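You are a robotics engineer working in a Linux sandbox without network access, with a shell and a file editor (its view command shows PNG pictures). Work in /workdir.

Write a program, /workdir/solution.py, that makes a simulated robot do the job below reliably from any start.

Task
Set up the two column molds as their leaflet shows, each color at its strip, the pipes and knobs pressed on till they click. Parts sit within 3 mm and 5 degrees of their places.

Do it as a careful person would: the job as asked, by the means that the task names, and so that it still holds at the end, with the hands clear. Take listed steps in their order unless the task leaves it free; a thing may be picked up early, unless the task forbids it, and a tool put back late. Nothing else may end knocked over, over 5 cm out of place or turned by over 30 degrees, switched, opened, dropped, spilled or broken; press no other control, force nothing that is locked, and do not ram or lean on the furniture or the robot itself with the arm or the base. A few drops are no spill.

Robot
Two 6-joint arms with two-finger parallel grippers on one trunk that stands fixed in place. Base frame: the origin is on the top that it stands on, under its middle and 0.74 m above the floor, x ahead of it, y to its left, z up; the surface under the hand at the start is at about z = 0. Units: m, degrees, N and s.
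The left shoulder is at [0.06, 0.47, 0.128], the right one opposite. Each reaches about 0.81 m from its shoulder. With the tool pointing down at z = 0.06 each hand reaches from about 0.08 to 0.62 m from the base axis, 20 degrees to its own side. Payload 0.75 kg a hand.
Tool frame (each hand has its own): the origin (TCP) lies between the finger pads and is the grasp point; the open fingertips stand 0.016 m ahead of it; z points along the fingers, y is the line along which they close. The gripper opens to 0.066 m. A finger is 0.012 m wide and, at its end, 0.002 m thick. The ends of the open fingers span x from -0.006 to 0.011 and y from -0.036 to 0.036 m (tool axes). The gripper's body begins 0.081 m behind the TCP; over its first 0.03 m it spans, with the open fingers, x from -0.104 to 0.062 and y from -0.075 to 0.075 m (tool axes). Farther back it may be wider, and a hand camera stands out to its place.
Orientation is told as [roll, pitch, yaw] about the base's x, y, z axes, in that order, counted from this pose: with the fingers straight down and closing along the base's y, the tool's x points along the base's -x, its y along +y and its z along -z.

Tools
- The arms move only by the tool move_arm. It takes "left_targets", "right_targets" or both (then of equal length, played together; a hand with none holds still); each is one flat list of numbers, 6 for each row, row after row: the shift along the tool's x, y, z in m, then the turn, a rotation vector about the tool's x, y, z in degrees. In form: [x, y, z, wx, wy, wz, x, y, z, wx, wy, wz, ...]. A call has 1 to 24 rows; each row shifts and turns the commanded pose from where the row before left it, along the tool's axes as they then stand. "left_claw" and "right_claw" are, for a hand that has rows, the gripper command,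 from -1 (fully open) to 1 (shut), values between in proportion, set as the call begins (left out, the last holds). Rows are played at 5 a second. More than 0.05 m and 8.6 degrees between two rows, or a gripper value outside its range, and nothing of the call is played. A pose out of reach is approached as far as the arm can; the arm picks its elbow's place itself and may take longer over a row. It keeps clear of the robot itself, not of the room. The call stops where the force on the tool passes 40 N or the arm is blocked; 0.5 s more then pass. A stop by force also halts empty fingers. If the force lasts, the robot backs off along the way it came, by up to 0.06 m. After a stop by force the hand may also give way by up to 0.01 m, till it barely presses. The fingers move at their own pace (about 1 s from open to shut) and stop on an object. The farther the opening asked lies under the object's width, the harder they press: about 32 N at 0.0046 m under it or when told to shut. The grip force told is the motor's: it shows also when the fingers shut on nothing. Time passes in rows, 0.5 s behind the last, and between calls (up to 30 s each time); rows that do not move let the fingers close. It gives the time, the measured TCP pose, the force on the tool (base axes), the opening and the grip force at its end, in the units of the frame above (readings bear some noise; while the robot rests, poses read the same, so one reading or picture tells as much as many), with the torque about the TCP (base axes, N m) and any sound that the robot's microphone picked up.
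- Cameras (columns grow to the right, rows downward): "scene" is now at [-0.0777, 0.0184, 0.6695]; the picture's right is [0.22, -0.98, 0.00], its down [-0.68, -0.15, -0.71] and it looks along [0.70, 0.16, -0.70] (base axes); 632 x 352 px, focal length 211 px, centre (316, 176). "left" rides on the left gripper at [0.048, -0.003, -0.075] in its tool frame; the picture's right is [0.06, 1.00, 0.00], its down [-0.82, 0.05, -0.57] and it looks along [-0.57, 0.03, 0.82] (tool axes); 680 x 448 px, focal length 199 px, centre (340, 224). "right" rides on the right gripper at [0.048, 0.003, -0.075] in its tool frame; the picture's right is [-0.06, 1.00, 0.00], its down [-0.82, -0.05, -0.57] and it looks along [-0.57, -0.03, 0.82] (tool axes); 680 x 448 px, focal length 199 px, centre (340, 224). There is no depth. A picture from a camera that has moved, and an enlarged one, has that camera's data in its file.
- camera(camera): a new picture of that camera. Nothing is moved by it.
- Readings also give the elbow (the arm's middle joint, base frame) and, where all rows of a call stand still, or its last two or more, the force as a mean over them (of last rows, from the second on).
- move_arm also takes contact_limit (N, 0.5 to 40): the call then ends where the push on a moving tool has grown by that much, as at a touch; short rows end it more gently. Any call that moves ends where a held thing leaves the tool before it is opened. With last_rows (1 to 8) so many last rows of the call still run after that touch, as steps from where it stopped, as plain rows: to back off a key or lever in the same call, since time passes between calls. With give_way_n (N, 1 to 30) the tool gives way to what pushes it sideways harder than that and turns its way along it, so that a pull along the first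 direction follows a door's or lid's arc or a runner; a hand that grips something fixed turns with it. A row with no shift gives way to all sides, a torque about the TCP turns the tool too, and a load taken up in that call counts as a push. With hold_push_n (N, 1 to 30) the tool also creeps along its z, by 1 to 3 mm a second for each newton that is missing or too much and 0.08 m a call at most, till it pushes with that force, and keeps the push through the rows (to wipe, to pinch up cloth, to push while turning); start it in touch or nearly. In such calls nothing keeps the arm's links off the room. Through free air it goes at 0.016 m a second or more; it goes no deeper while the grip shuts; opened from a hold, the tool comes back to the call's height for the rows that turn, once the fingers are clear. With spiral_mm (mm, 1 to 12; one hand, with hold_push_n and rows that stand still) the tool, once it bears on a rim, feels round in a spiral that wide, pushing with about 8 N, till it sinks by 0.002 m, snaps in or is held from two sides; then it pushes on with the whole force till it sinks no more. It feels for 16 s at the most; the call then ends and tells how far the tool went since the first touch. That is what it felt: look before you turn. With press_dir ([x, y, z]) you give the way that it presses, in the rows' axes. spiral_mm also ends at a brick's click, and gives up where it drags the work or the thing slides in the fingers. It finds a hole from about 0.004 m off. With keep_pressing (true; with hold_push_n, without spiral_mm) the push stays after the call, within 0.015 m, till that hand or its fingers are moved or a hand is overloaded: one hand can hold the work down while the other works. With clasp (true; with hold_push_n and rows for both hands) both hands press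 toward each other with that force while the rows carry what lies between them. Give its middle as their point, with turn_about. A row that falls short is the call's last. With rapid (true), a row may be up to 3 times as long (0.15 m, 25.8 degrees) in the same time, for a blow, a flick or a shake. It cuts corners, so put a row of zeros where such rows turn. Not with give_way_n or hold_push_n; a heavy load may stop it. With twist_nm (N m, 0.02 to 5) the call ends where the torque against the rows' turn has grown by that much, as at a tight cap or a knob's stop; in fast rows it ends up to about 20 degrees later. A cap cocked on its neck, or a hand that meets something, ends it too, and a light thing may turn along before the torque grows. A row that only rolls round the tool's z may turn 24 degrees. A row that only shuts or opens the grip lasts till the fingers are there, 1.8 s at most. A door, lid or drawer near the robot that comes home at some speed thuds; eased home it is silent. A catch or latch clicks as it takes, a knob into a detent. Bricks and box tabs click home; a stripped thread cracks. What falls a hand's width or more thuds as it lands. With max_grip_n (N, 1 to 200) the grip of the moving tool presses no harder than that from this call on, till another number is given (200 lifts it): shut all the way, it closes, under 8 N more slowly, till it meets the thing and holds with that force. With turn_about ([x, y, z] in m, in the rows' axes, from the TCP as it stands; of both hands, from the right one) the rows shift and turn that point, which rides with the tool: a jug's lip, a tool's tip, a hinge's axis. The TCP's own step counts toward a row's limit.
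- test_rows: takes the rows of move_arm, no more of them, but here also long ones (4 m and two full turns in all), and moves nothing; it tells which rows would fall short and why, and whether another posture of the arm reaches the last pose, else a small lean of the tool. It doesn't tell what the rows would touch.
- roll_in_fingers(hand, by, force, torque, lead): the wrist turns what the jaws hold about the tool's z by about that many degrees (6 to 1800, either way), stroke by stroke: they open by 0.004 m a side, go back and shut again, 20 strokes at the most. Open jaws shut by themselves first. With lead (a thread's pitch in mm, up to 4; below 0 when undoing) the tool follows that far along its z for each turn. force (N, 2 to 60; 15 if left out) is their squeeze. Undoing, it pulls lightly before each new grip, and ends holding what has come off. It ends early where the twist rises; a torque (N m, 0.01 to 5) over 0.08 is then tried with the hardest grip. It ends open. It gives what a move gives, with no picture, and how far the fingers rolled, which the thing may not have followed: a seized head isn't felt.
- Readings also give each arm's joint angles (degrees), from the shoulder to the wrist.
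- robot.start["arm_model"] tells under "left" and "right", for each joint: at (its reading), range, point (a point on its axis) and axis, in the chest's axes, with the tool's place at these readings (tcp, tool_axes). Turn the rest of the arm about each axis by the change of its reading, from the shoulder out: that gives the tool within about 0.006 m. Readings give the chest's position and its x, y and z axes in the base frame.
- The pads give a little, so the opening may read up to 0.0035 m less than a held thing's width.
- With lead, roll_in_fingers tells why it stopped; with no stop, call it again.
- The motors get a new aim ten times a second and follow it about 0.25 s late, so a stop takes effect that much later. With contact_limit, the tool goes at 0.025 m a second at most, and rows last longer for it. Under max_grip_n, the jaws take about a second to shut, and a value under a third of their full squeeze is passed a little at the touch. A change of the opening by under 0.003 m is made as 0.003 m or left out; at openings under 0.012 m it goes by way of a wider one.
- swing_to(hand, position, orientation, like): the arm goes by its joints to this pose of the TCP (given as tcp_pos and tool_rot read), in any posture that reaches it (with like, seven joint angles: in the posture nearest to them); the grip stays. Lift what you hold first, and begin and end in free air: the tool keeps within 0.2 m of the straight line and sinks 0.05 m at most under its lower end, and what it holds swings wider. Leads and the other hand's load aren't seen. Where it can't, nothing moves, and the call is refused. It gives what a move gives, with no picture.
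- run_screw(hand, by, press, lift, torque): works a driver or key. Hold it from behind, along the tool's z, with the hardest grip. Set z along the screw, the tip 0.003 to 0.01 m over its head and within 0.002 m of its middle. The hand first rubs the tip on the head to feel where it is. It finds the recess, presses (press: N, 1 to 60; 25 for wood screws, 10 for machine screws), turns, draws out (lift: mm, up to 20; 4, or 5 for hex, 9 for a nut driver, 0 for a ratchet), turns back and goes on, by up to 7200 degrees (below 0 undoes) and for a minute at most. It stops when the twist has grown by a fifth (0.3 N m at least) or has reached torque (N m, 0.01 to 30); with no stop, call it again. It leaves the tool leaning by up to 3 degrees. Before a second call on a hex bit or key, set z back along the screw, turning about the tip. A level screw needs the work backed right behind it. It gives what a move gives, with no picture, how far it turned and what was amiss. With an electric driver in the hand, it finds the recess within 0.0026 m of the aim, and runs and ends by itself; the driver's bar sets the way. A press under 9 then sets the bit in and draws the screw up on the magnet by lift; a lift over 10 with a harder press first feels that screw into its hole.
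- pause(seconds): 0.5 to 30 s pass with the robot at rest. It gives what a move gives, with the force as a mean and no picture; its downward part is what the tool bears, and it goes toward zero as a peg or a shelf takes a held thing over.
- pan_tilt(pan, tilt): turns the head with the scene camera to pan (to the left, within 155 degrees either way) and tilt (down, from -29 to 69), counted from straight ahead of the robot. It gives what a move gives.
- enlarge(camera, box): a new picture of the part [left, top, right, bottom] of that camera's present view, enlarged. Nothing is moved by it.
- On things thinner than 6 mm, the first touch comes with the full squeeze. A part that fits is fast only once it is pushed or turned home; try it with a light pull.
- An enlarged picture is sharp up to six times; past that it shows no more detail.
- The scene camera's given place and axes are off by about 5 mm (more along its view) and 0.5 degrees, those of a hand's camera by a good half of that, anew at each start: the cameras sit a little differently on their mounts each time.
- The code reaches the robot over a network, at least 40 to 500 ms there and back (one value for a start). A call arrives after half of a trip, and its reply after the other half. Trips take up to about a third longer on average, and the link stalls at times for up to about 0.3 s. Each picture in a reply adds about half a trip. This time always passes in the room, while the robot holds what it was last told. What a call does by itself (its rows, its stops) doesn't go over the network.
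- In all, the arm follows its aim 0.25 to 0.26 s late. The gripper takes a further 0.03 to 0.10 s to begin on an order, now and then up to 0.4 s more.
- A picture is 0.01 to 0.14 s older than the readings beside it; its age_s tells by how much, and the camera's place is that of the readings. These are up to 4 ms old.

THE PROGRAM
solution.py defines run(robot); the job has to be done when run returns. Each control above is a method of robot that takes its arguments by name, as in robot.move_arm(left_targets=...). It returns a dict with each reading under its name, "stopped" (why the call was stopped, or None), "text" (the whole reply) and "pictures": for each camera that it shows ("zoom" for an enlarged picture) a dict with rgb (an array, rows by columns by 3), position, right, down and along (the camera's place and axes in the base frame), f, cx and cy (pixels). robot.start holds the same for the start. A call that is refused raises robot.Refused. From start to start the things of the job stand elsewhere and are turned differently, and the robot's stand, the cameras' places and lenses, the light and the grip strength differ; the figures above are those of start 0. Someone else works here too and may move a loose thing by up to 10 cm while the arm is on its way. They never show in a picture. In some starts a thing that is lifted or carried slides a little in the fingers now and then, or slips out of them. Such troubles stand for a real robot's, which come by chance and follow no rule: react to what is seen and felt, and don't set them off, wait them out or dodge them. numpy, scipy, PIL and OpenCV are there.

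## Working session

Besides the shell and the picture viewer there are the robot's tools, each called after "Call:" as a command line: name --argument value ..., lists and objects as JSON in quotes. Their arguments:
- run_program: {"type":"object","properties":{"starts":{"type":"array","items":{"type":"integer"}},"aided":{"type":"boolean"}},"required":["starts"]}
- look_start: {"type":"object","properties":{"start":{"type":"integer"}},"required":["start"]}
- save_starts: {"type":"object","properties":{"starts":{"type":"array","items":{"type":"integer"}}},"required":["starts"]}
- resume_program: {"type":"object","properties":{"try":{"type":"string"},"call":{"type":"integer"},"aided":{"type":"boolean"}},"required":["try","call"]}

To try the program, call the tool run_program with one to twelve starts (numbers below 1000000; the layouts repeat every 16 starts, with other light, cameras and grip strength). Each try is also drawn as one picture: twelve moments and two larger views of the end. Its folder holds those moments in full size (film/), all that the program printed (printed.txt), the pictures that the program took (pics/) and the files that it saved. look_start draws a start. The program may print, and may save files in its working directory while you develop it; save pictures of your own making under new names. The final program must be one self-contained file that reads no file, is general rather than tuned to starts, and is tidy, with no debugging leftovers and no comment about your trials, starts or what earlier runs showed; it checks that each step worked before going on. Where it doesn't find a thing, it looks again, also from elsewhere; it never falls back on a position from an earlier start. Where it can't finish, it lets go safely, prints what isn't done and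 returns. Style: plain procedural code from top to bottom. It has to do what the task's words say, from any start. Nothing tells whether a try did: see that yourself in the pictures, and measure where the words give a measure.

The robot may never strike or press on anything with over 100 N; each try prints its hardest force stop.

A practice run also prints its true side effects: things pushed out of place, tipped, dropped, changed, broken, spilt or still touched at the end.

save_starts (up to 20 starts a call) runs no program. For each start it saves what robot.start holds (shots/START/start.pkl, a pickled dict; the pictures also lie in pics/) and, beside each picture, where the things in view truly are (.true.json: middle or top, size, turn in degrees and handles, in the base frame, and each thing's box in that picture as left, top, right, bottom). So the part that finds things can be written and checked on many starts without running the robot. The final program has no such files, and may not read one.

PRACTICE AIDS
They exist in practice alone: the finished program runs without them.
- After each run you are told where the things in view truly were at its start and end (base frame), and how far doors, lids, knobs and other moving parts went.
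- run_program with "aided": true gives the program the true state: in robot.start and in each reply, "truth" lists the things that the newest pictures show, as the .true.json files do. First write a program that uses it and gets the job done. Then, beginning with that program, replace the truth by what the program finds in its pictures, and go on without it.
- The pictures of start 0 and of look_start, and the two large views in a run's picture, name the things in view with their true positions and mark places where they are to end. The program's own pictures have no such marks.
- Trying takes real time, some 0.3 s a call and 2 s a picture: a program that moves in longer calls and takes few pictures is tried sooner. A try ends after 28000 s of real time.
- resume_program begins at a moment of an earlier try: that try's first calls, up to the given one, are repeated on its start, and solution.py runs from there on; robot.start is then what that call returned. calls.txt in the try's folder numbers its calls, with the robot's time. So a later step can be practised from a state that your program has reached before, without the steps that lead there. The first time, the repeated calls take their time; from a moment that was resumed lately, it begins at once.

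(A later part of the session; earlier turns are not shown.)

```bash
cd /workdir && cat src/p3*.py src/p4*.py
```

```text
# ---------------------------------------------------------------- shapes


def new_body(kind, T, colour=None, opening=0.0):
    return Record(kind=kind, T=T, colour=colour, opening=opening, placed=False, fell=False, delivered=False, refuted=[])


def line(start, end, step):
    """Points along a straight edge, each followed by the edge's direction."""
    start, end = np.array(start, float), np.array(end, float)
    count = int(np.clip(length(end - start) / step, 2, 100))
    return np.c_[start + np.outer((np.arange(count) + 0.5) / count, end - start), np.tile(unit(end - start), (count, 1))]


def ring(radius, z, step, y=0.0):
    a = np.linspace(0, 2 * np.pi, int(np.clip(2 * np.pi * radius / step, 16, 160)), endpoint=False)
    return np.c_[radius * np.cos(a), y + radius * np.sin(a), z + 0 * a, -np.sin(a), np.cos(a), 0 * a]


def rectangle(x0, x1, y0, y1, z, step):
    corners = [(x0, y0, z), (x1, y0, z), (x1, y1, z), (x0, y1, z)]
    return np.vstack([line(corners[i - 1], corners[i], step) for i in range(4)])


def flanks(radius, z0, z1, eye, step):
    """The two sides of a cylinder as seen from eye."""
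    distance = length(eye[:2])
    if distance < 1.05 * radius:
        return np.zeros((0, 6))
    angles = np.arctan2(eye[1], eye[0]) + np.array([1, -1]) * np.arccos(radius / distance)
    return np.vstack([line([x, y, z0], [x, y, z1], step) for x, y in radius * np.c_[np.cos(angles), np.sin(angles)]])


def rounded_end(radius, top, rounding, eye, step):
    """The outline of a cylinder's rounded upper edge as seen from eye."""
    edge = ring(radius - rounding, top - rounding, step)
    outward, sight = unit(edge[:, :3] * [1, 1, 0]), unit(eye - edge[:, :3])
    normal = unit(outward * sight[:, 2:] - UP * (outward * sight).sum(1, keepdims=True))
    edge[:, :3] += rounding * normal
    return edge[(normal[:, 2] > 0) & (sight[:, 2] > 0)]


def box_corners(low, high):
    return np.array(list(product(*zip(low, high))))


def on_both_fingers(points, opening):
    return [(points + [0, opening / 2, 0]) * [1, side, 1] for side in (-1, 1)]


def outline(body, eye, step):
    """The edges of a body that may show from eye, in the body's frame."""
    if body.kind == "stand":
        edges = [rectangle(-STAND_HALF_WIDTH, STAND_HALF_WIDTH, -STAND_HALF_LENGTH, STAND_HALF_LENGTH, STAND_HEIGHT, step)]
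        for y in (-SEAT_OFFSET, SEAT_OFFSET):
            edges.append(rectangle(STRIP_NEAR, STRIP_FAR, y - STRIP_HALF_LENGTH, y + STRIP_HALF_LENGTH, STAND_HEIGHT, step))
            if not any(part.placed and length(part.T[:2, 3] - carry(body.T, [0, y, 0])[:2]) < 0.01 for part in world.parts):
                edges.append(ring(RECESS_RADIUS, STAND_HEIGHT, step, y))
    elif body.kind == "cup":
        edges = [ring(CUP_RADIUS, CUP_HEIGHT, step), ring(CUP_BORE, CUP_HEIGHT - CUP_CHAMFER, step), ring(CUP_RADIUS, 0, step),
                 flanks(CUP_RADIUS, 0, CUP_HEIGHT, eye, step)]
    elif body.kind == "pipe":
        edges = [flanks(PIPE_RADIUS, 0, PIPE_LENGTH, eye, step)]
        for z, outward in ((0, -1), (PIPE_LENGTH, 1)):
            rim = ring(PIPE_RADIUS, z - outward * PIPE_CHAMFER, step)
            facing = (eye[2] - z) * outward > 0
            edges += [rim, ring(PIPE_BORE, z, step)] if facing else [rim[rim[:, :2] @ eye[:2] > PIPE_RADIUS**2]]
    elif body.kind == "screen":
        bare = PIPE_LENGTH if body.placed else 0.014
        edges = [flanks(ROD_RADIUS, bare, ROD_LENGTH - ROD_TAPER, eye, step * (1 if body.placed else 2)), ring(ROD_TIP_RADIUS, ROD_LENGTH, step / 2)]
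        if not body.placed:
            edges.append(ring(DISC_RADIUS, 0, step))
            edges[-1][(edges[-1][:, :2] @ eye[:2] < DISC_RADIUS**2) == (eye[2] > 0), 2] = DISC_HEIGHT
    elif body.kind == "bar":
        edges = [rectangle(-BAR_HALF_WIDTH, BAR_HALF_WIDTH, -BAR_HALF_LENGTH, BAR_HALF_LENGTH, z, step) for z in (LUG_HEIGHT, BAR_HEIGHT)]
        for y in (-SEAT_OFFSET, SEAT_OFFSET):
            edges.append(ring(HOLE_RADIUS, BAR_HEIGHT * (eye[2] > 0), step / 2, y))
            if lean(body.T) > 45 * DEG:
                edges.append(rectangle(-LUG_HALF_WIDTH, LUG_HALF_WIDTH, y - LUG_HALF_LENGTH, y + LUG_HALF_LENGTH, 0, step))
    elif body.kind == "knob":
        edges = [ring(KNOB_RADIUS, 0, step), ring(ROD_RADIUS, 0, step), flanks(KNOB_RADIUS, 0, KNOB_HEIGHT - KNOB_ROUNDING, eye, step),
                 rounded_end(KNOB_RADIUS, KNOB_HEIGHT, KNOB_ROUNDING, eye, step)]
    else:
        edges = [line(corner[a], corner[a] + share * (corner[b] - corner[a]), step)
                 for corner in on_both_fingers(FINGER, body.opening) for a, b, share in ((0, 1, 1), (0, 4, 0.7), (3, 7, 0.55))]
    return np.vstack(edges)


@lru_cache(maxsize=64)
def opaque_parts(kind, opening):
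    """What of a body blocks the view: convex solids as planes, and tubes as (bore, radius, foot, top)."""
    spare = box_corners([-0.001, 0, 0], [0.001, 0.001, 0.001])
    solids, tubes = {
        "stand": ([box_corners([-STAND_HALF_WIDTH, -STAND_HALF_LENGTH, 0], [STAND_HALF_WIDTH, STAND_HALF_LENGTH, STAND_HEIGHT])], []),
        "cup": ([], [(CUP_BORE, CUP_RADIUS, 0, CUP_HEIGHT - CUP_CHAMFER / 2), (0, CUP_RADIUS, 0, CUP_FLOOR)]),
        "pipe": ([], []),
        "screen": ([], [(0, DISC_RADIUS, 0, DISC_HEIGHT), (0, ROD_RADIUS, 0, ROD_LENGTH - ROD_TAPER)]),
        "bar": ([box_corners([-BAR_HALF_WIDTH, -BAR_HALF_LENGTH, LUG_HEIGHT], [BAR_HALF_WIDTH, BAR_HALF_LENGTH, BAR_HEIGHT])], []),
        "knob": ([], [(0, KNOB_RADIUS, 0, KNOB_HEIGHT - KNOB_ROUNDING)]),
        "fingers": ([*on_both_fingers((FINGER[:, None] + spare).reshape(-1, 3), opening),
                     *on_both_fingers(box_corners(*FINGER_CARRIAGE), opening), box_corners(*FINGER_RAIL)], []),
    }[kind]
    return [np.unique(ConvexHull(corners).equations.round(6), axis=0) for corners in solids], tubes


def cylinder_span(starts, ways, radius):
    """From where to where rays run inside an endless cylinder about z."""
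    a, b = (ways[:, :2] ** 2).sum(1) + 1e-12, (starts[:, :2] * ways[:, :2]).sum(1)
    half = np.sqrt(np.maximum(b * b - a * ((starts[:, :2] ** 2).sum(1) - radius**2), 0))
    return (-b - half) / a, (-b + half) / a


def hidden(points, eye, bodies):
    """Which points lie behind one of the bodies."""
    blocked, skin = np.zeros(len(points), bool), 0.00025
    for body in bodies:
        starts = carry(inverse(body.T), points)
        ways = carry(inverse(body.T), eye) - starts + 1e-9
        solids, tubes = opaque_parts(body.kind, round(body.opening, 4))
        for planes in solids:
            rate = ways @ planes[:, :3].T
            at = -(planes[:, 3] + skin + starts @ planes[:, :3].T) / rate
            blocked |= np.where(rate < 0, at, 0).max(1, initial=0) < np.where(rate > 0, at, 1).min(1, initial=1)
        for bore, radius, foot, top in tubes:
            ends = np.sort([(foot + skin - starts[:, 2]) / ways[:, 2], (top - skin - starts[:, 2]) / ways[:, 2]], 0)
            enter, leave = cylinder_span(starts, ways, radius - skin)
            enter, leave = np.maximum(np.maximum(enter, ends[0]), 0), np.minimum(np.minimum(leave, ends[1]), 1)
            bore_enter, bore_leave = cylinder_span(starts, ways, bore + skin if bore else 0)
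            blocked |= (leave > enter) & ~((bore_enter <= enter) & (bore_leave >= leave))
    return blocked


# ---------------------------------------------------------------- pictures and edge fitting


def camera_pose(picture):
    u, _, vt = np.linalg.svd(np.c_[picture["right"], picture["down"], picture["along"]])
    return pose(picture["position"], u @ vt)


def new_view(picture, T):
    """A picture as lightness, yellowness and redness, with its camera."""
    red, green, blue = np.moveaxis(np.log(picture["rgb"].astype(np.float32) + 10), 2, 0)
    return Record(T=T, f=picture["f"], centre=np.array([picture["cx"], picture["cy"]]), size=np.array(red.shape[::-1]),
                  tones=np.dstack([(red + green + blue) / 3, (red + green) / 2 - blue, red - green]), blurred={}, riders=[]
                  , rgb=picture["rgb"]  #D
                  )


def project(view, points):
    seen = (np.asarray(points) - view.T[:3, 3]) @ view.T[:3, :3]
    return view.centre + view.f * seen[..., :2] / np.maximum(seen[..., 2:], 1e-4)


def in_frame(view, pixels):
    return np.all((pixels > 2) & (pixels < view.size - 2), -1)


def blurred(view, sigma):
    if sigma not in view.blurred:
        view.blurred[sigma] = cv2.GaussianBlur(view.tones, (0, 0), sigma)
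    return view.blurred[sigma]


def blockers(view, bodies):
    """The bodies together with those that ride with the view's camera."""
    return list(bodies) + [Record(**{**vars(body), "T": view.T @ T}) for body, T in view.riders
                           if not any(body is other for other in bodies)]


def visible_edges(view, body, bodies):
    """Edge points of a body that show in the view: in the body's frame, as pixels, and their normals there."""
    eye = carry(inverse(body.T), view.T[:3, 3])
    edges = outline(body, eye, 4 * length(eye) / view.f)
    points = carry(body.T, edges[:, :3])
    pixels = project(view, points)
    shown = in_frame(view, pixels) & (points[:, 2] > -0.002)
    if body.kind != "fingers":
        shown[shown] = ~hidden(points[shown], view.T[:3, 3], blockers(view, bodies))
    along = unit(project(view, points + 1e-4 * edges[:, 3:] @ body.T[:3, :3].T) - pixels)
    return edges[shown, :3], pixels[shown], along[shown, ::-1] * [1, -1]


def nearest_edges(view, pixels, normals, sigma):
    """How far along each normal the likeliest edge of the picture lies, and how clear it is."""
    blur, reach = 0.7 if sigma < 3 else 1.2, int(2.5 * sigma + 2)
    offsets = np.arange(-reach, reach + 0.1, 0.5)
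    grid = (pixels[:, None] + offsets[:, None] * normals[:, None] - 0.5).astype(np.float32)
    tones = cv2.remap(blurred(view, blur), grid[..., 0], grid[..., 1], cv2.INTER_LINEAR, borderMode=cv2.BORDER_REPLICATE)
    slope = length((tones[:, 2:] - tones[:, :-2]) * [1, 1.3, 1.3]) * (blur + 0.7) * 2.5
    before, at, after = slope[:, :-2], slope[:, 1:-1], slope[:, 2:]
    score = ((at >= after) & (at > before)) * at / (at + 0.25) * np.exp(-0.5 * (offsets[2:-2] / sigma) ** 2)
    best, found = (np.arange(len(score)), score.argmax(1)), score.max(1) > 0
    fine = 0.25 * (before - after)[best] / np.minimum((before - 2 * at + after)[best], -1e-9)
    return (offsets[2:-2][best[1]] + fine) * found, np.clip((at[best] - 0.04) / 0.15, 0, 1) * found


def loose(thing, turn, shift, axes=np.eye(3)):
    """Lets a body or camera move in a fit, by about these angles and distances along the axes."""
    frame = np.kron(np.eye(2), axes)
    spread = np.r_[np.broadcast_to(turn, 3), np.broadcast_to(shift, 3)]
    return Record(thing=thing, start=thing.T, weight=frame @ np.diag(1 / spread**2) @ frame.T)


def fit(views, bodies, free, others=(), sigmas=(4, 2.5, 1.5, 1, 1)):
    """Moves the free things until the bodies' edges lie on those of the pictures.

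    Each body is told how many of its edge points showed and what share of them found an edge.
    Returns the information matrix of the free things' twists.
    """
    slots = {id(entry.thing): slice(6 * i, 6 * i + 6) for i, entry in enumerate(free)}
    for sigma in sigmas:
        matches = []
        for view in views:
            for body in bodies:
                points, pixels, normals = visible_edges(view, body, [*bodies, *others])
                if len(points) >= 5:
                    offsets, clarity = nearest_edges(view, pixels, normals, sigma)
                    matches.append(Record(view=view, body=body, points=points, normals=normals, clarity=clarity,
                                          pixels=pixels + offsets[:, None] * normals))
        for tolerance in sigma * np.array([1, 0.6, 0.4]):
            A, b = np.zeros((6 * len(free), 6 * len(free))), np.zeros(6 * len(free))
            for entry in free:
                slot = slots[id(entry.thing)]
                A[slot, slot] += entry.weight
                b[slot] -= entry.weight @ twist_between(entry.start, entry.thing.T)
            for match in matches:
                view, points = match.view, carry(match.body.T, match.points)
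                match.misses = ((match.pixels - project(view, points)) * match.normals).sum(1)
                seen = carry(inverse(view.T), points)
                match.near = np.abs(match.misses) < np.clip(0.0006 * view.f / seen[:, 2], 1, 2)
                gain = np.c_[match.normals, -(match.normals * seen[:, :2]).sum(1) / seen[:, 2]]
                gain = gain * (view.f / seen[:, 2:]) @ view.T[:3, :3].T
                J = np.zeros((len(points), len(b)))
                for thing, sign in ((match.body, 1), (view, -1)):
                    if id(thing) in slots:
                        J[:, slots[id(thing)]] = sign * np.c_[np.cross(points - thing.T[:3, 3], gain), gain]
                weights = match.clarity / (1 + (match.misses / tolerance) ** 2) / sigma**2
                A += J.T @ (J * weights[:, None])
                b += J.T @ (weights * match.misses)
            step = np.linalg.solve(A, b)
            for entry in free:
                entry.thing.T = nudged(entry.thing.T, step[slots[id(entry.thing)]])
    for body in bodies:
        hits = [match.near & (match.clarity > 0.15) for match in matches if match.body is body]
        body.shown = sum(map(len, hits))
        body.support = np.concatenate(hits).mean() if hits else 0.0
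    return A


def gradient_moments(view):
    if not hasattr(view, "moments"):
        dx, dy = (cv2.Sobel(blurred(view, 1.0), -1, *order) / 8 for order in ((1, 0), (0, 1)))
        view.moments = [moment.sum(2) for moment in (dx * dx, dx * dy, dy * dy)]
    return view.moments


def edge_likeness(xx, xy, yy, a, b):
    """From 0 to 1, how much these gradient moments look like an edge with the normal (a, b)."""
    return (a * a * xx + 2 * a * b * xy + b * b * yy) ** 2 / ((xx + yy + 0.0002) * (xx + yy + 1e-6))


def edge_scores(view, body, poses, others=()):
    """For each of many poses near the body's own, about how many of its edge points would lie on an edge."""
    points, _, normals = visible_edges(view, body, [body, *others])
    moments = sample(view, np.dstack(gradient_moments(view)), carry(poses, points))
    return edge_likeness(*np.moveaxis(moments, -1, 0), *normals.T).sum(-1)


def best_shift(view, bodies, reach, others=()):
    """The shift in pixels that best lays the bodies' edges on the picture's, and how well it does."""
    moments = [np.pad(moment, reach) for moment in gradient_moments(view)]
    total, count = np.zeros((2 * reach + 1, 2 * reach + 1), np.float32), 20
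    for body in bodies:
        _, pixels, normals = visible_edges(view, body, [*bodies, *others])
        count += len(pixels)
        for (u, v), normal in zip(pixels.astype(int), normals):
            total += edge_likeness(*(moment[v:v + len(total), u:u + len(total)] for moment in moments), *normal)
    _, best, _, place = cv2.minMaxLoc(cv2.GaussianBlur(total, (0, 0), 1))
    return (np.array(place) - reach) * (best > 0), best / count


def turn_view_onto(view, bodies, reach, others=()):
    """Turns the camera so that the bodies' edges come close to where the picture has them."""
    ray = np.r_[(project(view, bodies[0].T[:3, 3]) - view.centre) / view.f, 1]
    found = ray + np.r_[best_shift(view, bodies, reach, others)[0] / view.f, 0]
    view.T = nudged(view.T, np.r_[view.T[:3, :3] @ np.cross(unit(found), unit(ray)), 0, 0, 0])


# ---------------------------------------------------------------- finding things


@lru_cache(maxsize=None)
def surface(kind):
    """Points on the outside of a body."""
    def rings(radius, heights):
        return np.vstack([ring(radius, z, 0.012)[:, :3] for z in heights])

    def slab(half_width, half_length, heights):
        return np.vstack([rectangle(-half_width, half_width, -half_length, half_length, z, 0.008)[:, :3] for z in heights])

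    return {
        "stand": slab(STAND_HALF_WIDTH, STAND_HALF_LENGTH, (0, STAND_HEIGHT)),
        "cup": rings(CUP_RADIUS, (0, CUP_HEIGHT)),
        "pipe": rings(PIPE_RADIUS, np.linspace(0, PIPE_LENGTH, 5)),
        "screen": np.vstack([rings(DISC_RADIUS, (0, DISC_HEIGHT)), rings(ROD_RADIUS, np.linspace(0.02, ROD_LENGTH, 9))[::4]]),
        "bar": slab(BAR_HALF_WIDTH, BAR_HALF_LENGTH, (0, BAR_HEIGHT)),
        "knob": rings(KNOB_RADIUS, (0, KNOB_HEIGHT)),
    }[kind]


def middle_of(body):
    return carry(body.T, [0, 0, surface(body.kind)[:, 2].max() / 2])


def tipped(kind, degrees):
    """The pose of a part on the table that is tipped this far, with its middle over the origin."""
    R = spin(1, degrees * DEG)
    middle = middle_of(new_body(kind, pose(R=R)))
    return pose([-middle[0], -middle[1], -(surface(kind) @ R.T)[:, 2].min()], R)


def rest_poses(kind):
    """The ways a part can rest on the table, the usual one first."""
    tips = {"stand": [0], "cup": [0, 180, 90], "pipe": [90, 0], "screen": [0, 97], "bar": [0, 180, 90, 270], "knob": [0, 90, 180]}
    return [tipped(kind, degrees) for degrees in tips[kind]]


def is_on_edge(kind, T):
    return kind == "bar" and abs(T[2, 0]) > 0.8


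def flipped(part):
    """The pose of a part that lies in the same place with its top and foot exchanged."""
    height = surface(part.kind)[:, 2].max() + LUG_HEIGHT * is_on_edge(part.kind, part.T)
    return part.T @ pose(height * UP, spin(0, np.pi))


def looks_same_turned(kind, T):
    return kind not in ("stand", "bar") and abs(T[2, 2]) > 0.9


def colour_marks(kind, colour):
    """Groups of points of a body, each with the colour that shows there."""
    points = surface(kind)
    if kind == "stand":
        strips = [[(STRIP_NEAR + STRIP_FAR) / 2, side * SEAT_OFFSET + y, STAND_HEIGHT] for side in (-1, 1) for y in (-0.013, 0, 0.013)]
        return [("dark", points[points[:, 0] > -0.03][::3] * [0.85, 0.93, 1]), ("strip", np.array(strips))]
    if kind == "screen":
        return [(colour, np.vstack([ring(DISC_RADIUS - 0.002, 0.002, 1)[:, :3], ring(0.004, 0.006, 1)[::2, :3]]))]
    middle = points.mean(0)
    return [(colour, middle + (points - middle) * ([0.6, 0.95, 0.6] if kind == "bar" else [0.85, 0.85, 0.93]))]


def ramp(values, start, full):
    return np.clip((values - start) / (full - start), 0, 1)


def on_table(view, pixels, z=0.0):
    """Where the rays through these pixels meet a level plane."""
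    rays = np.concatenate([(pixels - view.centre) / view.f, np.ones(pixels.shape[:-1] + (1,))], -1) @ view.T[:3, :3].T
    return view.T[:3, 3] + rays * ((z - view.T[2, 3]) / np.minimum(rays[..., 2], -1e-3))[..., None]


def pixel_grid(view):
    return np.moveaxis(np.indices(view.size[::-1])[::-1], 0, -1) + 0.5


def colour_maps(view):
    """For each colour of the kit, how much each pixel has it, judged against the table's wood."""
    if not hasattr(view, "colours"):
        tones = blurred(view, 0.7)
        places = on_table(view, pixel_grid(view)[::4, ::4])
        near = (places[..., 0] > 0) & (places[..., 0] < 0.55) & (np.abs(places[..., 1] - 0.1) < 0.45)
        samples = tones[::4, ::4][near] if near.sum() > 300 else tones[::4, ::4].reshape(-1, 3)
        samples = samples[samples[:, 0] > np.percentile(samples[:, 0], 90) - 0.6]
        wood = np.median(samples[samples[:, 1] > np.percentile(samples[:, 1], 80) - 0.12], 0)
        light, yellow, red = np.moveaxis(tones - wood, 2, 0)
        view.colours = {
            "blue": ramp(yellow, -0.4, -0.55) * ramp(red, -0.15, -0.28),
            "pink": ramp(red, 0.12, 0.24) * ramp(yellow, 0.1, -0.02),
            "grey": ramp(yellow, -0.07, -0.13) * ramp(yellow, -0.6, -0.45) * ramp(red, 0.04, -0.01) * ramp(light, -0.75, -0.5),
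            "tan": ramp(yellow, 0.05, 0.12) * ramp(yellow, 0.55, 0.4) * ramp(red, 0.3, 0.22),
            "dark": ramp(light, -0.4, -0.65) * ramp(yellow, -0.08, -0.16),
            "wood": ramp(np.abs(yellow), 0.16, 0.1) * ramp(np.abs(red), 0.13, 0.08) * ramp(light, -0.8, -0.6),
        }
        view.colours["strip"] = np.maximum(view.colours["blue"], view.colours["pink"])
    return view.colours


def sample(view, image, points):
    """The image's values where these points show; zero outside of it."""
    pixels = project(view, points)
    u, v = np.moveaxis(np.clip(pixels, 0, view.size - 1).astype(int), -1, 0)
    values = image[v, u]
    values[~in_frame(view, pixels)] = 0
    return values


def colour_score(view, kind, colour, T, unclaimed=1):
    """How well the picture has a body's colours if the body is at these poses."""
    scores = [sample(view, colour_maps(view)[name] * unclaimed, carry(T, points)).mean(-1) for name, points in colour_marks(kind, colour)]
    return np.prod(scores, 0) ** (1 / len(scores))


def silhouettes(view, bodies, margin):
    """The pixels that the bodies cover, and those within margin pixels of them."""
    mask = np.zeros(view.size[::-1], np.uint8)
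    for body in bodies:
        points = surface(body.kind)
        pieces = [points[points[:, 2] < 0.01], points[points[:, 2] > 0.01]] if body.kind == "screen" else [points]
        for piece in pieces:
            pixels = np.clip(project(view, carry(body.T, piece)), -3000, 3000)
            cv2.fillConvexPoly(mask, cv2.convexHull(pixels.astype(np.int32)), 1)
    return cv2.dilate(mask, cv2.getStructuringElement(cv2.MORPH_ELLIPSE, (2 * margin + 1,) * 2)) > 0


def before_backdrop(points):
    """How far points lie in front of the leaflets, which lean back."""
    return np.interp(points[..., 1], GRID_Y, world.backdrop) + points[..., 2] * LEAFLET_SLOPE - points[..., 0]


def guesses(view, kind, colour, known):
    """Likely poses of a part on the table by its colours, the best first."""
    places = TABLE[(TABLE[..., 0] > 0.02) & (np.abs(TABLE[..., 1] - 0.1) < 0.48) & (before_backdrop(TABLE) > 0.008)]
    places = places[distance_to(places + 0.01 * UP, known) > 0.006]
    beyond = before_backdrop(on_table(view, pixel_grid(view))) < 0
    unclaimed = np.where(silhouettes(view, known, 1) | beyond, 0.4, 1).astype(np.float32)
    name, marks = colour_marks(kind, colour)[0]
    nearby = cv2.dilate(cv2.blur(colour_maps(view)[name] * unclaimed, (3, 3)), np.ones((5, 5)))
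    found = []
    for rank, rest in enumerate(rest_poses(kind)):
        turns = [0] if looks_same_turned(kind, rest) else np.arange(0, 360 if kind == "stand" else 180, 6) * DEG
        ranked = []
        for turn in turns:
            T = pose(R=spin(2, turn)) @ rest
            probes = carry(T, marks[::len(marks) // 7])
            likely = places[sample(view, nearby, places + probes.mean(0)) > 0.35]
            likely = likely[sample(view, nearby, likely[:, None] + probes).mean(1) > 0.45]
            poses = shifted(T, likely)
            ranked += zip(colour_score(view, kind, colour, poses, unclaimed) - 0.2 * (rank > 0), likely, poses)
        kept = []
        for score, place, T in sorted(ranked, key=lambda entry: -entry[0]):
            if score < 0.25 or len(kept) == 3:
                break
            if all(length(place - other) > 0.03 for other in kept):
                kept.append(place)
                found.append((score, T))
    return [T for _, T in sorted(found, key=lambda entry: -entry[0])]


def level_grid(reach, step):
    """Level shifts by up to reach either way."""
    x, y = np.meshgrid(*[np.linspace(-reach, reach, 2 * int(min(reach / step, 20)) + 3)] * 2)
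    return np.c_[x.ravel(), y.ravel(), np.zeros(x.size)]


def fit_on_table(view, body, others, reach, swing=0.0, give=1e-5):
    """Fits a body that rests within reach of its pose and is turned by up to swing. Returns the merit of that fit.

    give is how far the camera's height may be off.
    """
    start, pivot = body.T, carry(body.T, colour_marks(body.kind, body.colour)[0][1].mean(0))
    shifts = level_grid(reach, 1.5 * length(pivot - view.T[:3, 3]) / view.f)
    trials = []
    for turn in [0] if looks_same_turned(body.kind, start) else np.arange(-swing, swing + 0.001, 3 * DEG):
        body.T = pose(pivot, spin(2, turn)) @ shifted(start, -pivot)
        scores = edge_scores(view, body, shifted(body.T, shifts), others)
        trials.append((scores.max(), shifted(body.T, shifts[scores.argmax()])))
    body.T = max(trials, key=lambda trial: trial[0])[1]
    fit([view], [body], [loose(body, [2 * give, 2 * give, 10 * DEG], [0.01, 0.01, give])], others)
    return body.support * min(1.0, colour_score(view, body.kind, body.colour, body.T) / 0.7) * min(1.0, body.shown / 25)


def map_surroundings(view, known):
    """Notes where the free table ends, at the leaflets and the wall, and what else lies on it."""
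    wood = sample(view, colour_maps(view)["wood"], TABLE) > 0.5
    patches, _ = ndimage.label(ndimage.binary_opening(wood, np.ones((3, 3))))
    bare = np.isin(patches, np.flatnonzero(np.bincount(patches.ravel())[1:] > 300) + 1)
    ends = np.where(bare, TABLE[..., 0], -1).max(0)
    world.backdrop = ndimage.grey_erosion(ndimage.grey_closing(ends, 41, mode="nearest"), 5)
    world.wall = np.median(np.where(bare, TABLE[..., 1], -1).max(1)[(GRID_X > 0.25) & (GRID_X < 0.55)])
    unexplained = sample(view, ~silhouettes(view, known, int(view.f / 60)), TABLE) & (before_backdrop(TABLE) > 0.01)
    clutter = ndimage.binary_opening(~wood & unexplained, np.ones((2, 2)))
    world.clutter = ndimage.distance_transform_edt(~clutter) * GRID_STEP
```

```bash
cd /workdir && cat src/p5*.py
```

```text
# ---------------------------------------------------------------- keeping clear


def distance_to(points, bodies):
    """Distance from each point to the nearest of the bodies, taken as solid; below zero inside."""
    nearest = np.ones(points.shape[:-1])
    for body in bodies:
        local = (points - body.T[:3, 3]) @ body.T[:3, :3]
        if body.kind in ("stand", "bar"):
            size = surface(body.kind).max(0)
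            pieces = [np.abs(local - UP * size[2] / 2) - size * [1, 1, 0.5]]
        else:
            cylinders = {"cup": [(CUP_RADIUS, CUP_HEIGHT)], "pipe": [(PIPE_RADIUS, PIPE_LENGTH)], "knob": [(KNOB_RADIUS, KNOB_HEIGHT)],
                         "screen": [(DISC_RADIUS, DISC_HEIGHT), (ROD_RADIUS + 0.002, ROD_LENGTH)]}[body.kind]
            radial = np.hypot(local[..., 0], local[..., 1])
            pieces = [np.stack([radial - radius, np.abs(local[..., 2] - height / 2) - height / 2], -1) for radius, height in cylinders]
        for beyond in pieces:
            nearest = np.minimum(nearest, length(np.maximum(beyond, 0)) + np.minimum(beyond.max(-1), 0))
    return nearest


def box_points(low, high):
    """Points on the edges and faces of a box."""
    axes = [np.linspace(a, b, int((b - a) / 0.018) + 2) for a, b in zip(low, high)]
    points = np.array(list(product(*axes)))
    return points[((points == low) | (points == high)).any(1)]


@lru_cache(maxsize=16)
def hand_points(opening):
    """Points of the fingers, and of the rest of the hand, in tool axes."""
    finger = np.vstack([FINGER[:4] + share * (FINGER[4:] - FINGER[:4]) for share in (0, 0.15, 0.3, 0.5, 0.75, 1)])
    bulk = [box_points(*box) for box in (FINGER_RAIL, *HAND_BOXES)] + on_both_fingers(box_corners(*FINGER_CARRIAGE), opening)
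    return np.vstack(on_both_fingers(finger, opening)), np.vstack(bulk)


def distance_to_room(points):
    """Distance from each point to the leaflets, the wall, the head's pole and what else lies on the table."""
    x, y, z = np.moveaxis(points, -1, 0)
    cells = [np.clip(((axis - grid[0]) / GRID_STEP + 0.5).astype(int), 0, len(grid) - 1) for axis, grid in ((x, GRID_X), (y, GRID_Y))]
    return np.min([np.hypot(world.clutter[cells[0], cells[1]], np.maximum(z - CLUTTER_HEIGHT, 0)),
                   np.maximum(before_backdrop(points), z - LEAFLET_HEIGHT), world.wall - 0.01 - y, np.hypot(x, y) - 0.05], 0)


def distance_to_link(points, start, end):
    start, way = start[:, None], (end - start)[:, None]
    share = np.clip(((points - start) * way).sum(-1) / (way * way).sum(-1), 0, 1)
    return length(points - start - share[..., None] * way)


def clearance(arm, q, opening, bodies, target=None, load=None):
    """The least room that the arm has at each of the joint angles q; load is a held part's points in tool axes.

    At a target the fingers are guided by sight: they may touch it, and their room counts threefold.
    """
    T, joints, _ = chain(arm, q + arm.offsets)
    T, (shoulder, _, elbow, wrist, _, _) = arm.correction @ T, carry(arm.correction, joints)
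    fingers, bulk = (carry(T, points) for points in hand_points(round(opening, 3)))
    shares = np.linspace(0, 1, 7)[:, None]
    links = np.concatenate([elbow[:, None] + shares * (wrist - elbow)[:, None],
                            wrist[:, None] + 0.06 * shares[::3] * T[:, None, :3, 2]], 1)
    hand = bulk if load is None else np.concatenate([bulk, carry(T, load)], 1)

    def room(points, obstacles):
        return np.min([distance_to(points, obstacles), distance_to_room(points), points[..., 2]], (0, 2))

    rooms = [room(fingers, bodies) * (3 if target else 1), room(hand, bodies + [target] * bool(target)) - 0.002,
             room(links, bodies) - 0.045]
    rooms.append(distance_to_link(hand, elbow, wrist + 0.2 * (elbow - wrist)).min(1) - 0.03)
    rooms.append(distance_to_link(hand, shoulder - 0.1 * UP, elbow).min(1) - 0.07)
    parked = world.arms["left" if arm.side == "right" else "right"].shoulder[1]
    rooms.append(np.abs(hand[..., 1] - parked).min(1) - 0.1)
    return np.min(rooms, 0)


def known_bodies(without=None):
    """The stand and all parts whose place is known and that are not in a hand."""
    held = [arm.held for arm in world.arms.values()]
    return [body for body in [world.stand, *world.parts]
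            if body.T is not None and body is not without and not any(body is part for part in held)]


def load_of(arm):
    return None if arm.held is None else carry(arm.in_hand, surface(arm.held.kind))


def route(arm, goal):
    """Joint angles to pass through on a clear way to goal, found by growing a tree from each end."""
    bodies, load, ends = known_bodies(), load_of(arm), np.array([arm.q, goal])
    at_ends = clearance(arm, ends, arm.opening, bodies, load=load)
    scale = np.array([0.5, 0.5, 0.4, 0.25, 0.25, 0.12])

    def clear(start, end):
        q = np.linspace(start, end, int(length((end - start) * scale) / 0.015) + 2)
        needed = np.minimum(0.03, (at_ends - 0.003 + 0.15 * length((q[:, None] - ends) * scale)).min(1))
        return all(np.all(clearance(arm, q[i::4], arm.opening, bodies, load=load) > needed[i::4]) for i in range(min(4, len(q))))

    trees = [[[arm.q]], [[goal]]]
    path = [arm.q, goal] if clear(arm.q, goal) else None
    for attempt in range(600):
        if path:
            break
        mine, other = trees[attempt % 2], trees[1 - attempt % 2]
        if attempt < 80:
            raised = ends[0] + world.random.random() * (ends[1] - ends[0]) - np.array([0, 12, 8, 0, 0, 0]) * DEG
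            q = np.clip(raised + world.random.normal(size=6) * 10 * DEG, JOINT_LOW, JOINT_HIGH)
        else:
            q = world.random.uniform(JOINT_LOW, JOINT_HIGH)
        branch = min(mine, key=lambda nodes: length((nodes[-1] - q) * scale))
        q = branch[-1] + (q - branch[-1]) * min(1.0, 0.15 / length((q - branch[-1]) * scale))
        if clear(branch[-1], q):
            mine.append(branch + [q])
            facing = min(other, key=lambda nodes: length((nodes[-1] - q) * scale))
            if clear(q, facing[-1]):
                path = (mine[-1] + facing[::-1])[::1 - 2 * (attempt % 2)]
    if not path:
        raise Trouble("no clear way for the arm")
    short, at = [], 0
    while at < len(path) - 1:
        at = next(i for i in range(len(path) - 1, at, -1) if i == at + 1 or clear(path[at], path[i]))
        short.append(path[at])
    return short


def travel(arm, goal):
    """Takes the arm through free air to the joint angles goal."""
    if np.isnan(goal).any():
        raise Trouble("a pose is out of reach")
    arm.correction = arm.mounting
    stops = [arm.q] + route(arm, goal)
    slowing = goal + (stops[-2] - goal) * min(0.5, 2 * DEG / (np.abs(stops[-2] - goal).max() + 1e-9))
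    aims = [aim_for(arm, q, q) for q in stops[1:-1]] + [aim_for(arm, q, stops[-2]) for q in (slowing, (slowing + 3 * goal) / 4, goal)]
    arrived = drive(arm, aims, 0.04 if arm.held is None else 0.03)
    miss = twist_between(tool_pose(arm), tool_pose(arm, goal))
    note("  travel", len(stops) - 1, miss[:3] / DEG, miss[3:] * 1000)  #D
    if not arrived or length(miss[:3]) > 6 * DEG or length(miss[3:]) > 0.02:
        raise Trouble("the arm was stopped on its way")


# ---------------------------------------------------------------- choosing grasps


def turns_about_axis(kind):
    """The turns after which a part fits its place just the same."""
    return pose(R=spin(2, np.arange(0, 360, 180 if kind == "bar" else 15) * DEG))


def grasps_for(kind, hold, makeshift):
    """Tool poses in a part's frame, and their costs. Those along the first index differ by a turn that doesn't matter.

    Makeshift grasps only serve to move a part on the table. The bar is then also taken off its middle, or with the
    hand leaning away from what stands beside it, and a fallen screen where its rod is clear of the table.
    """
    tilts = np.arange(-142.5, 143, 7.5)
    variants = [(pose(), 0, 0)]
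    if hold is HOLDS["bar on edge"]:
        variants = [(pose([0, y, (BAR_HEIGHT + LUG_HEIGHT) / 2], spin(1, 90 * DEG)) @ turn, 0, 20 * abs(y))
                    for y in (0, -0.019, 0.019, -0.072, 0.072) for turn in turns_about_axis(kind)]
    elif makeshift and kind == "bar":
        variants += [(pose([0, y, 0]), 0, 20 * abs(y)) for y in (-0.03, 0.03, -0.06, 0.06)]
        variants += [(pose(0.00015 * abs(roll) * UP), roll, abs(roll) / 8) for roll in (-8, 8, -15, 15)]
    elif makeshift and kind == "screen":
        variants += [(pose((ROD_LENGTH / 2 - hold.height) * UP), 0, 0)]
    grasps, costs = [], []
    for frame, roll, cost in variants:
        R = spin(2, 90 * DEG) @ spin(1, tilts * DEG) @ spin(0, roll * DEG) @ TOOL_DOWN
        grasps.append(frame @ pose(hold.height * UP - R @ [PINCH_X, 0, hold.depth], R))
        costs.append(cost + ((np.abs(tilts) - hold.tilt) / 25) ** 2)
    return turns_about_axis(kind)[:, None] @ np.concatenate(grasps), np.concatenate(costs)


def way_out(tool):
    """The direction nearest to upward in which open fingers leave what lies between them."""
    return unit(UP - tool[..., :3, 1] * tool[..., 2:3, 1])


def share_of_stand_in_view(arm, q):
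    camera = world.cameras[arm.side]
    seen = carry(inverse(tool_pose(arm, q) @ arm.lens) @ world.stand.T, surface("stand"))
    return in_frame(camera, camera.centre + camera.f * seen[..., :2] / np.maximum(seen[..., 2:], 1e-4)).mean(-1)


def pose_costs(arm, tools, opening, target, lift):
    """How awkward it is to come down by lift to each tool pose; infinite where it can't be done."""
    stages = np.array([joints_for(arm, shifted(tools, share * lift * way_out(tools))) for share in (0, 0.4, 1)])
    usable = ~np.isnan(stages).any((0, -1)) & (tools[..., 2, 2] < -0.4) & (np.abs(tools[..., 2, 1]) < 0.82)
    costs = np.full(usable.shape, np.inf)
    if usable.any():
        q = stages[:, usable]
        bodies = known_bodies(world.part)
        room = np.min([clearance(arm, stage, opening, bodies, target) for stage in q], 0)
        margin = np.minimum(q - JOINT_LOW, JOINT_HIGH - q).min(0)
        awkward = 4 * ramp(room, 0.02, 0.005) ** 2 + 2 * (ramp(margin, 10 * DEG, 0) ** 2).sum(-1)
        awkward += 0.4 * q[0, :, 3] ** 2 + 0.1 * q[0, :, 5] ** 2 + 6 * tools[usable][:, 2, 1] ** 2
        if distance_to(target.T[:3, 3] * [1, 1, 0], [world.stand]) < 0.001:
            awkward += 20 * ramp(share_of_stand_in_view(arm, q[-1]), 0.7, 0.1) ** 2
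        costs[usable] = np.where((room > 0.006) & (margin.min(-1) > 0), awkward, np.inf)
    return costs


def plan_move(kind, start, goal, lift, makeshift=False):
    """The best arm and grasp that take a part from start and set it down at goal, or None."""
    hold = HOLDS["bar on edge" if is_on_edge(kind, start) else kind]
    grasps, grasp_costs = grasps_for(kind, hold, makeshift)
    opening, best = hold.width + 2 * hold.spare, None
    for arm in world.arms.values():
        taking = pose_costs(arm, start @ grasps, opening, new_body(kind, start), HOVER)
        if np.isfinite(taking).any():
            setting = pose_costs(arm, goal @ grasps, opening, new_body(kind, goal), lift).min(0)
            costs = taking + setting + grasp_costs + 0.5 * (not arm.sightings) + 0.5 * world.setbacks * world.random.random(taking.shape)
            index = np.unravel_index(costs.argmin(), costs.shape)
            if np.isfinite(costs[index]) and (best is None or costs[index] < best.cost):
                best = Record(arm=arm, hold=hold, grasp=grasps[index], cost=costs[index], opening=opening, goal=goal)
    return best


def free_places():
    """Places on the table with much room around them, the nearest to the stand first."""
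    places = TABLE[::8, ::8].reshape(-1, 3)
    places = places[(places[:, 0] > 0.14) & (np.abs(places[:, 1] - 0.1) < 0.35)] + 0.01 * UP
    room = np.minimum(distance_to(places, known_bodies(world.part)), distance_to_room(places))
    order = np.argsort(0.25 * length(places - world.stand.T[:3, 3]) - np.minimum(room, 0.09))
    return [places[i] * [1, 1, 0] for i in order if room[i] > 0.04]


def lies_free(kind, T):
    points = carry(T, surface(kind))
    return min(distance_to(points, known_bodies(world.part)).min(), distance_to_room(points).min()) > 0.015


def plan_relay(part, goal, lift):
    """The best move of a part to another place or side on the table from which it can be taken to goal, or None.

    A bar that lies on its edge is set down leaning so far that it drops onto its lugs, or else just moved into the open.
    """
    best, on_edge = None, is_on_edge(part.kind, part.T)
    rests = [tipped("bar", degrees) for degrees in (37, -37, 90, -90)] if on_edge else rest_poses(part.kind)
    for place in free_places()[:36:3]:
        for rest in rests:
            for turn in [0] if looks_same_turned(part.kind, rest) else (0, 90):
                spot = pose(place, spin(2, turn * DEG))
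                first = lies_free(part.kind, spot @ rest) and plan_move(part.kind, part.T, spot @ rest, HOVER, makeshift=True)
                second = first and plan_move(part.kind, spot if on_edge else spot @ rest, goal, lift)
                if second:
                    first.cost += second.cost + 20 * is_on_edge(part.kind, rest)
                    best = first if best is None or first.cost < best.cost else best
        if best is not None and best.cost < 6:
            break
    return best
```

```bash
cd /workdir && cat src/p6*.py
```

```text
# ---------------------------------------------------------------- looking with the head


def take_view(camera, T, points=None, spare=0.01):
    """A picture from a camera at the pose T, enlarged to the points and spare room around them."""
    if points is None:
        return new_view(world.robot.camera(camera=camera)["pictures"][camera], T)
    whole = world.cameras[camera]
    whole.T = T
    pixels, distance = np.clip(project(whole, points), 0, whole.size), length(points - T[:3, 3]).min()
    low, high = pixels.min(0), pixels.max(0)
    share = max(((high - low + 2 * spare * whole.f / distance) / whole.size).max(), 0.00035 * whole.f / distance, 1 / 6)
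    size = whole.size * min(share, 1)
    corner = np.clip((low + high - size) / 2, 0, whole.size - size)
    box = [int(round(x)) for x in (*corner, *(corner + size))]
    return new_view(world.robot.enlarge(camera=camera, box=box)["pictures"]["zoom"], T)


def points_of(*bodies):
    return np.vstack([carry(body.T, surface(body.kind)) for body in bodies])


def turn_head(pan, tilt):
    world.robot.pan_tilt(pan=pan, tilt=tilt)
    world.head_as_read = camera_pose(world.robot.camera(camera="scene")["pictures"]["scene"])


def head_view(points=None, spare=0.01):
    return take_view("scene", world.head_as_read @ world.head_error, points, spare)


def search(body, overview, look=head_view):
    """Finds a body: tries where it was, where it was to go and the places that have its colour. Tells whether it was found.

    A body that is not found keeps its last pose, since it may be hidden there.
    """
    known, best = known_bodies(body), Record(evidence=0, merit=0, T=body.T)
    least = 0.4 if body.T is None else 0.5
    expected = [T for T in (body.T, nominal_pose(body.kind, body.seat) if body.delivered else None) if T is not None]
    untried = expected + guesses(overview, body.kind, body.colour, known)[:9]
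    while untried and best.merit < 0.6:
        place = middle_of(new_body(body.kind, untried[0]))
        near = [length(middle_of(new_body(body.kind, T)) - place) < 0.02 for T in untried]
        rivals, untried = list(compress(untried, near)), list(compress(untried, np.logical_not(near)))
        view = look(points_of(*(new_body(body.kind, T) for T in rivals)), 0.02)
        for T in rivals:
            body.T, swing = T, 180 * DEG if body.kind == "screen" else 12 * DEG
            merit = fit_on_table(view, body, known, 0.012, swing, 0.004 if body is world.stand else 0.0005)
            merit -= 0.15 * sum(is_like(body.T, wrong) for wrong in body.refuted)
            usual = body.kind == "pipe" or body.fell or lean(body.T) < 10 * DEG
            evidence = (merit - least) * body.shown / view.f * (1 if usual else 0.4)
            note("search", body.kind, body.colour, middle_of(body), lean(body.T) / DEG, merit, body.support, evidence * 1000)  #D
            possible = any(is_like(body.T, T) for T in expected) or distance_to(points_of(body), known).min() > -0.004
            if evidence > best.evidence and possible:
                best = Record(evidence=evidence, merit=merit * (1 if lean(body.T) < 10 * DEG or body.kind == "pipe" else 0.7), T=body.T)
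                keep("search", view, [body], known)  #D
    body.T = best.T
    if best.evidence:
        body.colouring = colour_score(overview, body.kind, body.colour, body.T) * (look is head_view)
    return best.evidence > 0


def is_like(T, other):
    return length(T[:3, 3] - other[:3, 3]) < 0.01 and T[:3, 2] @ other[:3, 2] > 0.95


def find_stand(overview):
    """Finds the stand, takes it as the measure of the head camera's error, and reads the colours of its strips."""
    stand = world.stand
    if not search(stand, overview):
        return False
    view = head_view(points_of(stand), 0.02)
    freedom = loose(view, 0.5 * DEG, 0.005)
    view.T, stand.T = level(stand.T) @ inverse(stand.T) @ view.T, level(stand.T)
    fit([view], [stand], [freedom, loose(stand, [1e-5, 1e-5, 0.1], [0.02, 0.02, 1e-5])])
    world.head_error = inverse(world.head_as_read) @ view.T
    strips = carry(stand.T, colour_marks("stand", None)[1][1]).reshape(2, -1, 3)
    side = np.argmax(sample(view, colour_maps(view)["pink"] - colour_maps(view)["blue"], strips).mean(1)) * 2 - 1
    world.seats = {"pink": side * SEAT_OFFSET, "blue": -side * SEAT_OFFSET}
    note("stand", stand.T[:3, 3], stand.support, twist_between(pose(), world.head_error), world.seats)  #D
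    return True


def follow_stand(overview):
    """Checks that the stand is where it was; if not, finds it and shifts what is built on it. Tells whether it was seen."""
    stand, before = world.stand, world.stand.T
    built = [(part, inverse(before) @ part.T) for part in world.parts if part.placed]
    view = head_view(points_of(stand), 0.02)
    fit([view], [stand], [loose(stand, [1e-5, 1e-5, 0.02], [0.003, 0.003, 1e-5])], known_bodies(stand))
    note("follow", twist_between(before, stand.T), stand.support)  #D
    seen = stand.support > 0.7
    if not seen:
        stand.T = before
        for part, _ in built:
            part.T = None
        seen = search(stand, overview)
    shift = length(points_of(stand) - carry(before, surface("stand"))).max()
    stand.T = level(stand.T) if shift > 0.002 else before
    for part, T in built:
        part.T = stand.T @ T
    if shift > 0.005:
        for arm in world.arms.values():
            arm.sightings = []
    return seen


def level(T):
    """The nearest pose flat on the table."""
    return pose(T[:3, 3] * [1, 1, 0], spin(2, np.arctan2(T[1, 0], T[0, 0])))


def sits_in_place(part):
    miss = part.T[:3, 3] - nominal_pose(part.kind, part.seat)[:3, 3]
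    return part.support > 0.65 and part.shown > 15 and length(miss) < 0.003 and lean(part.T) < 4 * DEG


def look_in_place(part):
    """Takes a part that left the fingers over its place as placed if the head sees it sit there."""
    before, part.T, part.placed = part.T, nominal_pose(part.kind, part.seat), True
    view = head_view(points_of(part))
    fit([view], [part], [loose(part, 0.005, [0.001, 0.001, 0.0003])], known_bodies(part))
    note("in place?", part.kind, part.support, part.shown, (part.T - nominal_pose(part.kind, part.seat))[:3, 3] * 1000)  #D
    keep("place", view, [part], known_bodies(part))  #D
    if not sits_in_place(part):
        part.T, part.placed = before, False


def loose_parts():
    return [part for part in world.parts if not part.placed and not any(arm.held is part for arm in world.arms.values())]


def survey(needed=()):
    """With the arms aside, brings the places of the stand and the loose parts up to date.

    Looks again with the head turned otherwise, and then with the hands, until one of the needed parts is found.
    """
    for arm in world.arms.values():
        park(arm)
    area, stand_seen = box_corners([0.03, -0.3, 0], [0.66, 0.58, 0]), False
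    for direction in HEAD_DIRECTIONS:
        if direction != world.head_direction:
            world.head_direction = direction
            turn_head(*direction)
        whole, overview = head_view(), head_view(area)
        if world.stand.T is None:
            map_surroundings(whole, [])
            if not find_stand(overview):
                continue
            whole.T = overview.T = world.head_as_read @ world.head_error
        elif not follow_stand(overview):
            continue
        stand_seen = True
        for part in loose_parts():
            if part.delivered and not SEATS[part.kind].clicks:
                look_in_place(part)
        for part in loose_parts():
            if part.T is not None and colour_score(overview, part.kind, part.colour, part.T) < part.colouring - 0.15:
                note("lost", part.kind, part.colour, colour_score(overview, part.kind, part.colour, part.T), part.colouring)  #D
                search(part, overview)
        for part in loose_parts():
            if part.T is None:
                search(part, overview)
        map_surroundings(whole, known_bodies())
        keep("overview", overview, known_bodies())  #D
        if not needed or any(part.T is not None for part in needed):
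            return
    if not stand_seen:
        raise Trouble("the stand can't be seen")
    search_by_hand(needed)


def is_parked(arm):
    return np.abs(arm.q - PARKED).max() < 5 * DEG


def park(arm):
    if not is_parked(arm):
        travel(arm, PARKED)


# ---------------------------------------------------------------- looking with a hand


def hand_view(arm, points=None, spare=0.01):
    view = take_view(arm.side, tool_pose(arm) @ arm.lens, points, spare)
    view.riders = [(new_body("fingers", None, opening=arm.opening), inverse(arm.lens))]
    if arm.held is not None:
        view.riders.append((arm.held, inverse(arm.lens) @ arm.in_hand))
    return view


def measure_lens(arm, picture):
    """Finds the hand camera's true place from the outline of the fingers in its picture."""
    fingers = new_body("fingers", pose(UP), opening=arm.opening)
    view = new_view(picture, fingers.T @ arm.lens)
    light = np.exp(view.tones[..., :1] - np.percentile(view.tones[..., 0], 80))
    view.tones = (np.clip(light, 0.33, 0.6) * [4, 0, 0]).astype(np.float32)
    freedom = loose(view, 0.1 * DEG, 0.004)
    view.T = shifted(view.T, -view.T[:3, :2] @ best_shift(view, [fingers], 20)[0] * 0.1 / view.f)
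    fit([view], [fingers], [freedom])
    note("lens", arm.side, twist_between(freedom.start, view.T) * 1000, fingers.support)  #D
    if fingers.support > 0.6:
        arm.lens, arm.lens_doubt = inverse(fingers.T) @ view.T, 0.0007
    arm.lens_guess = arm.lens


def calibrate(arm):
    """Fits the joints' offsets, the arm's mounting and its camera's place to all sightings of the stand."""
    q, seen, weights = (np.array(column) for column in zip(*arm.sightings))
    spread = np.r_[np.full(6, 2.5 * DEG), np.full(3, 0.3 * DEG), 0.01, 0.01, 0.004, np.full(3, 0.3 * DEG), np.full(3, arm.lens_doubt)]

    def model(x):
        x = x * spread
        return x[:6], nudged(pose(arm.shoulder), x[6:12]) @ pose(-arm.shoulder), nudged(arm.lens_guess, x[12:])

    def misses(x):
        offsets, mounting, lens = model(x)
        T = mounting @ chain(arm, q + offsets)[0] @ lens
        turns = Rotation.from_matrix(seen[:, :3, :3] @ np.swapaxes(T[:, :3, :3], 1, 2)).as_rotvec()
        scaled = (weights @ np.c_[turns, seen[:, :3, 3] - T[:, :3, 3]][..., None]).ravel()
        return np.r_[scaled / (1 + (scaled / 3) ** 2) ** 0.25, x]

    result = least_squares(misses, np.zeros(18), method="lm")
    arm.offsets, arm.mounting, arm.lens = model(result.x)
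    arm.correction = arm.mounting
    note("calibrated", arm.side, len(q), result.x[:9] * spread[:9] / DEG, result.x[9:12] * spread[9:12] * 1000, result.x[12:15] * spread[12:15] / DEG, result.x[15:] * spread[15:] * 1000, np.sqrt(np.mean(result.fun**2)))  #D


def sight_stand(arm, view, turn=0.4 * DEG, shift=0.002, parts=()):
    """Finds a hand camera's true pose from the stand, and on the way refits the given (part, turn, shift).

    Tells whether the stand was made out.
    """
    stand, start = world.stand, view.T
    bodies = [stand] + [part for part, _, _ in parts]
    others = [body for body in known_bodies() if not any(body is own for own in bodies)]
    free = [loose(view, turn, shift)] + [loose(*entry) for entry in parts]
    reach = 3 * turn + 2 * shift / length(stand.T[:3, 3] - start[:3, 3])
    turn_view_onto(view, bodies, min(int(reach * view.f) + 1, 60), others)
    information = fit([view], bodies, free, others, sigmas=(6, 4, 2.5, 1.5, 1, 1) if turn > DEG else (3, 2, 1.5, 1, 1))
    note("sight", twist_between(start, view.T)[:3] / DEG, twist_between(start, view.T)[3:] * 1000, [(b.kind, b.shown, b.support) for b in bodies])  #D
    keep("sight", view, bodies, others)  #D
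    if stand.support < 0.5 or sum(body.shown * body.support for body in bodies) < 30 or stand.shown < 15:
        for entry in free:
            entry.thing.T = entry.start
        return False
    information[:6, :6] -= 0.99 * free[0].weight
    doubt = np.linalg.inv(information)[:6, :6] + np.diag(np.r_[np.full(3, 0.15 * DEG), np.full(3, 0.0007)] ** 2)
    view.sighting = (arm.q, view.T, np.linalg.cholesky(np.linalg.inv(doubt)).T)
    arm.correction = view.T @ inverse(tool_pose(arm) @ arm.lens) @ arm.correction
    return True


def lookouts(arm, points, near, far, room):
    """Many joint angles from which the hand's camera sees the points past the fingers, from near to far away."""
    q = world.random.uniform(JOINT_LOW + 5 * DEG, JOINT_HIGH - 5 * DEG, (150000, 6))
    T = arm.mounting @ chain(arm, q + arm.offsets)[0] @ arm.lens
    seen = (points - T[:, None, :3, 3]) @ T[:, :3, :3]
    across, down = np.moveaxis(seen[..., :2] / np.maximum(seen[..., 2:], 1e-3), 2, 0)
    sight = points.mean(0) - T[:, :3, 3]
    good = np.all((np.abs(across) < 1.1) & (down > -0.95) & (down < -0.15), 1) & (unit(sight)[:, 2] < -0.65)
    q = q[good & (length(sight) > near) & (length(sight) < far) & (np.abs(q[:, 3]) < 70 * DEG)][:400]
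    return q[clearance(arm, q, arm.opening, known_bodies(), load=load_of(arm)) > room] if len(q) else q


def learn_arm(arm):
    """Calibrates an arm by looking at the stand from several sides, unless that has been done."""
    if len(arm.sightings) >= 6:
        return
    corners = carry(world.stand.T, box_corners([-0.04, -0.09, STAND_HEIGHT], [0.04, 0.09, STAND_HEIGHT])[::2])
    choices = lookouts(arm, corners, 0.17, 0.33, 0.05)
    visited = []
    while len(arm.sightings) < 6:
        if len(visited) == 12 or not len(choices):
            arm.sightings = []
            raise Trouble("the hand's camera can't make out the stand")
        if visited:
            q = choices[length((choices[:, None] - visited) * [3, 1.5, 1.5, 1, 1, 0.6]).min(1).argmax()]
        else:
            q = choices[length((choices - np.median(choices, 0)) * [1, 1, 1, 2, 1, 1]).argmin()]
        visited.append(q)
        travel(arm, q)
        rough = len(arm.sightings) >= 3 or sight_stand(arm, hand_view(arm), 4 * DEG, 0.01)
        view = hand_view(arm, corners, 0.02)
        if rough and sight_stand(arm, view, 0.95 * DEG, 0.005):
            arm.sightings.append(view.sighting)
            calibrate(arm)


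def search_by_hand(needed):
    """Looks for one of the needed parts with the hands' cameras, over one patch of the table after the other."""
    for ahead, aside in product((0.11, -0.14), (0, 0.24, -0.24)):
        patch = world.stand.T[:3, 3] + [ahead, aside, 0]
        arm = world.arms["left" if patch[1] > 0 else "right"]
        learn_arm(arm)
        choices = lookouts(arm, patch[None], 0.22, 0.35, 0.04)
        if len(choices):
            travel(arm, choices[np.argmax(unit(tool_pose(arm, choices)[:, :3, 3] - patch)[:, 2])])
            overview = hand_view(arm)
            found = any(search(part, overview, partial(hand_view, arm)) for part in needed)
            park(arm)
            if found:
                return
    raise Trouble("it can't be found")
```

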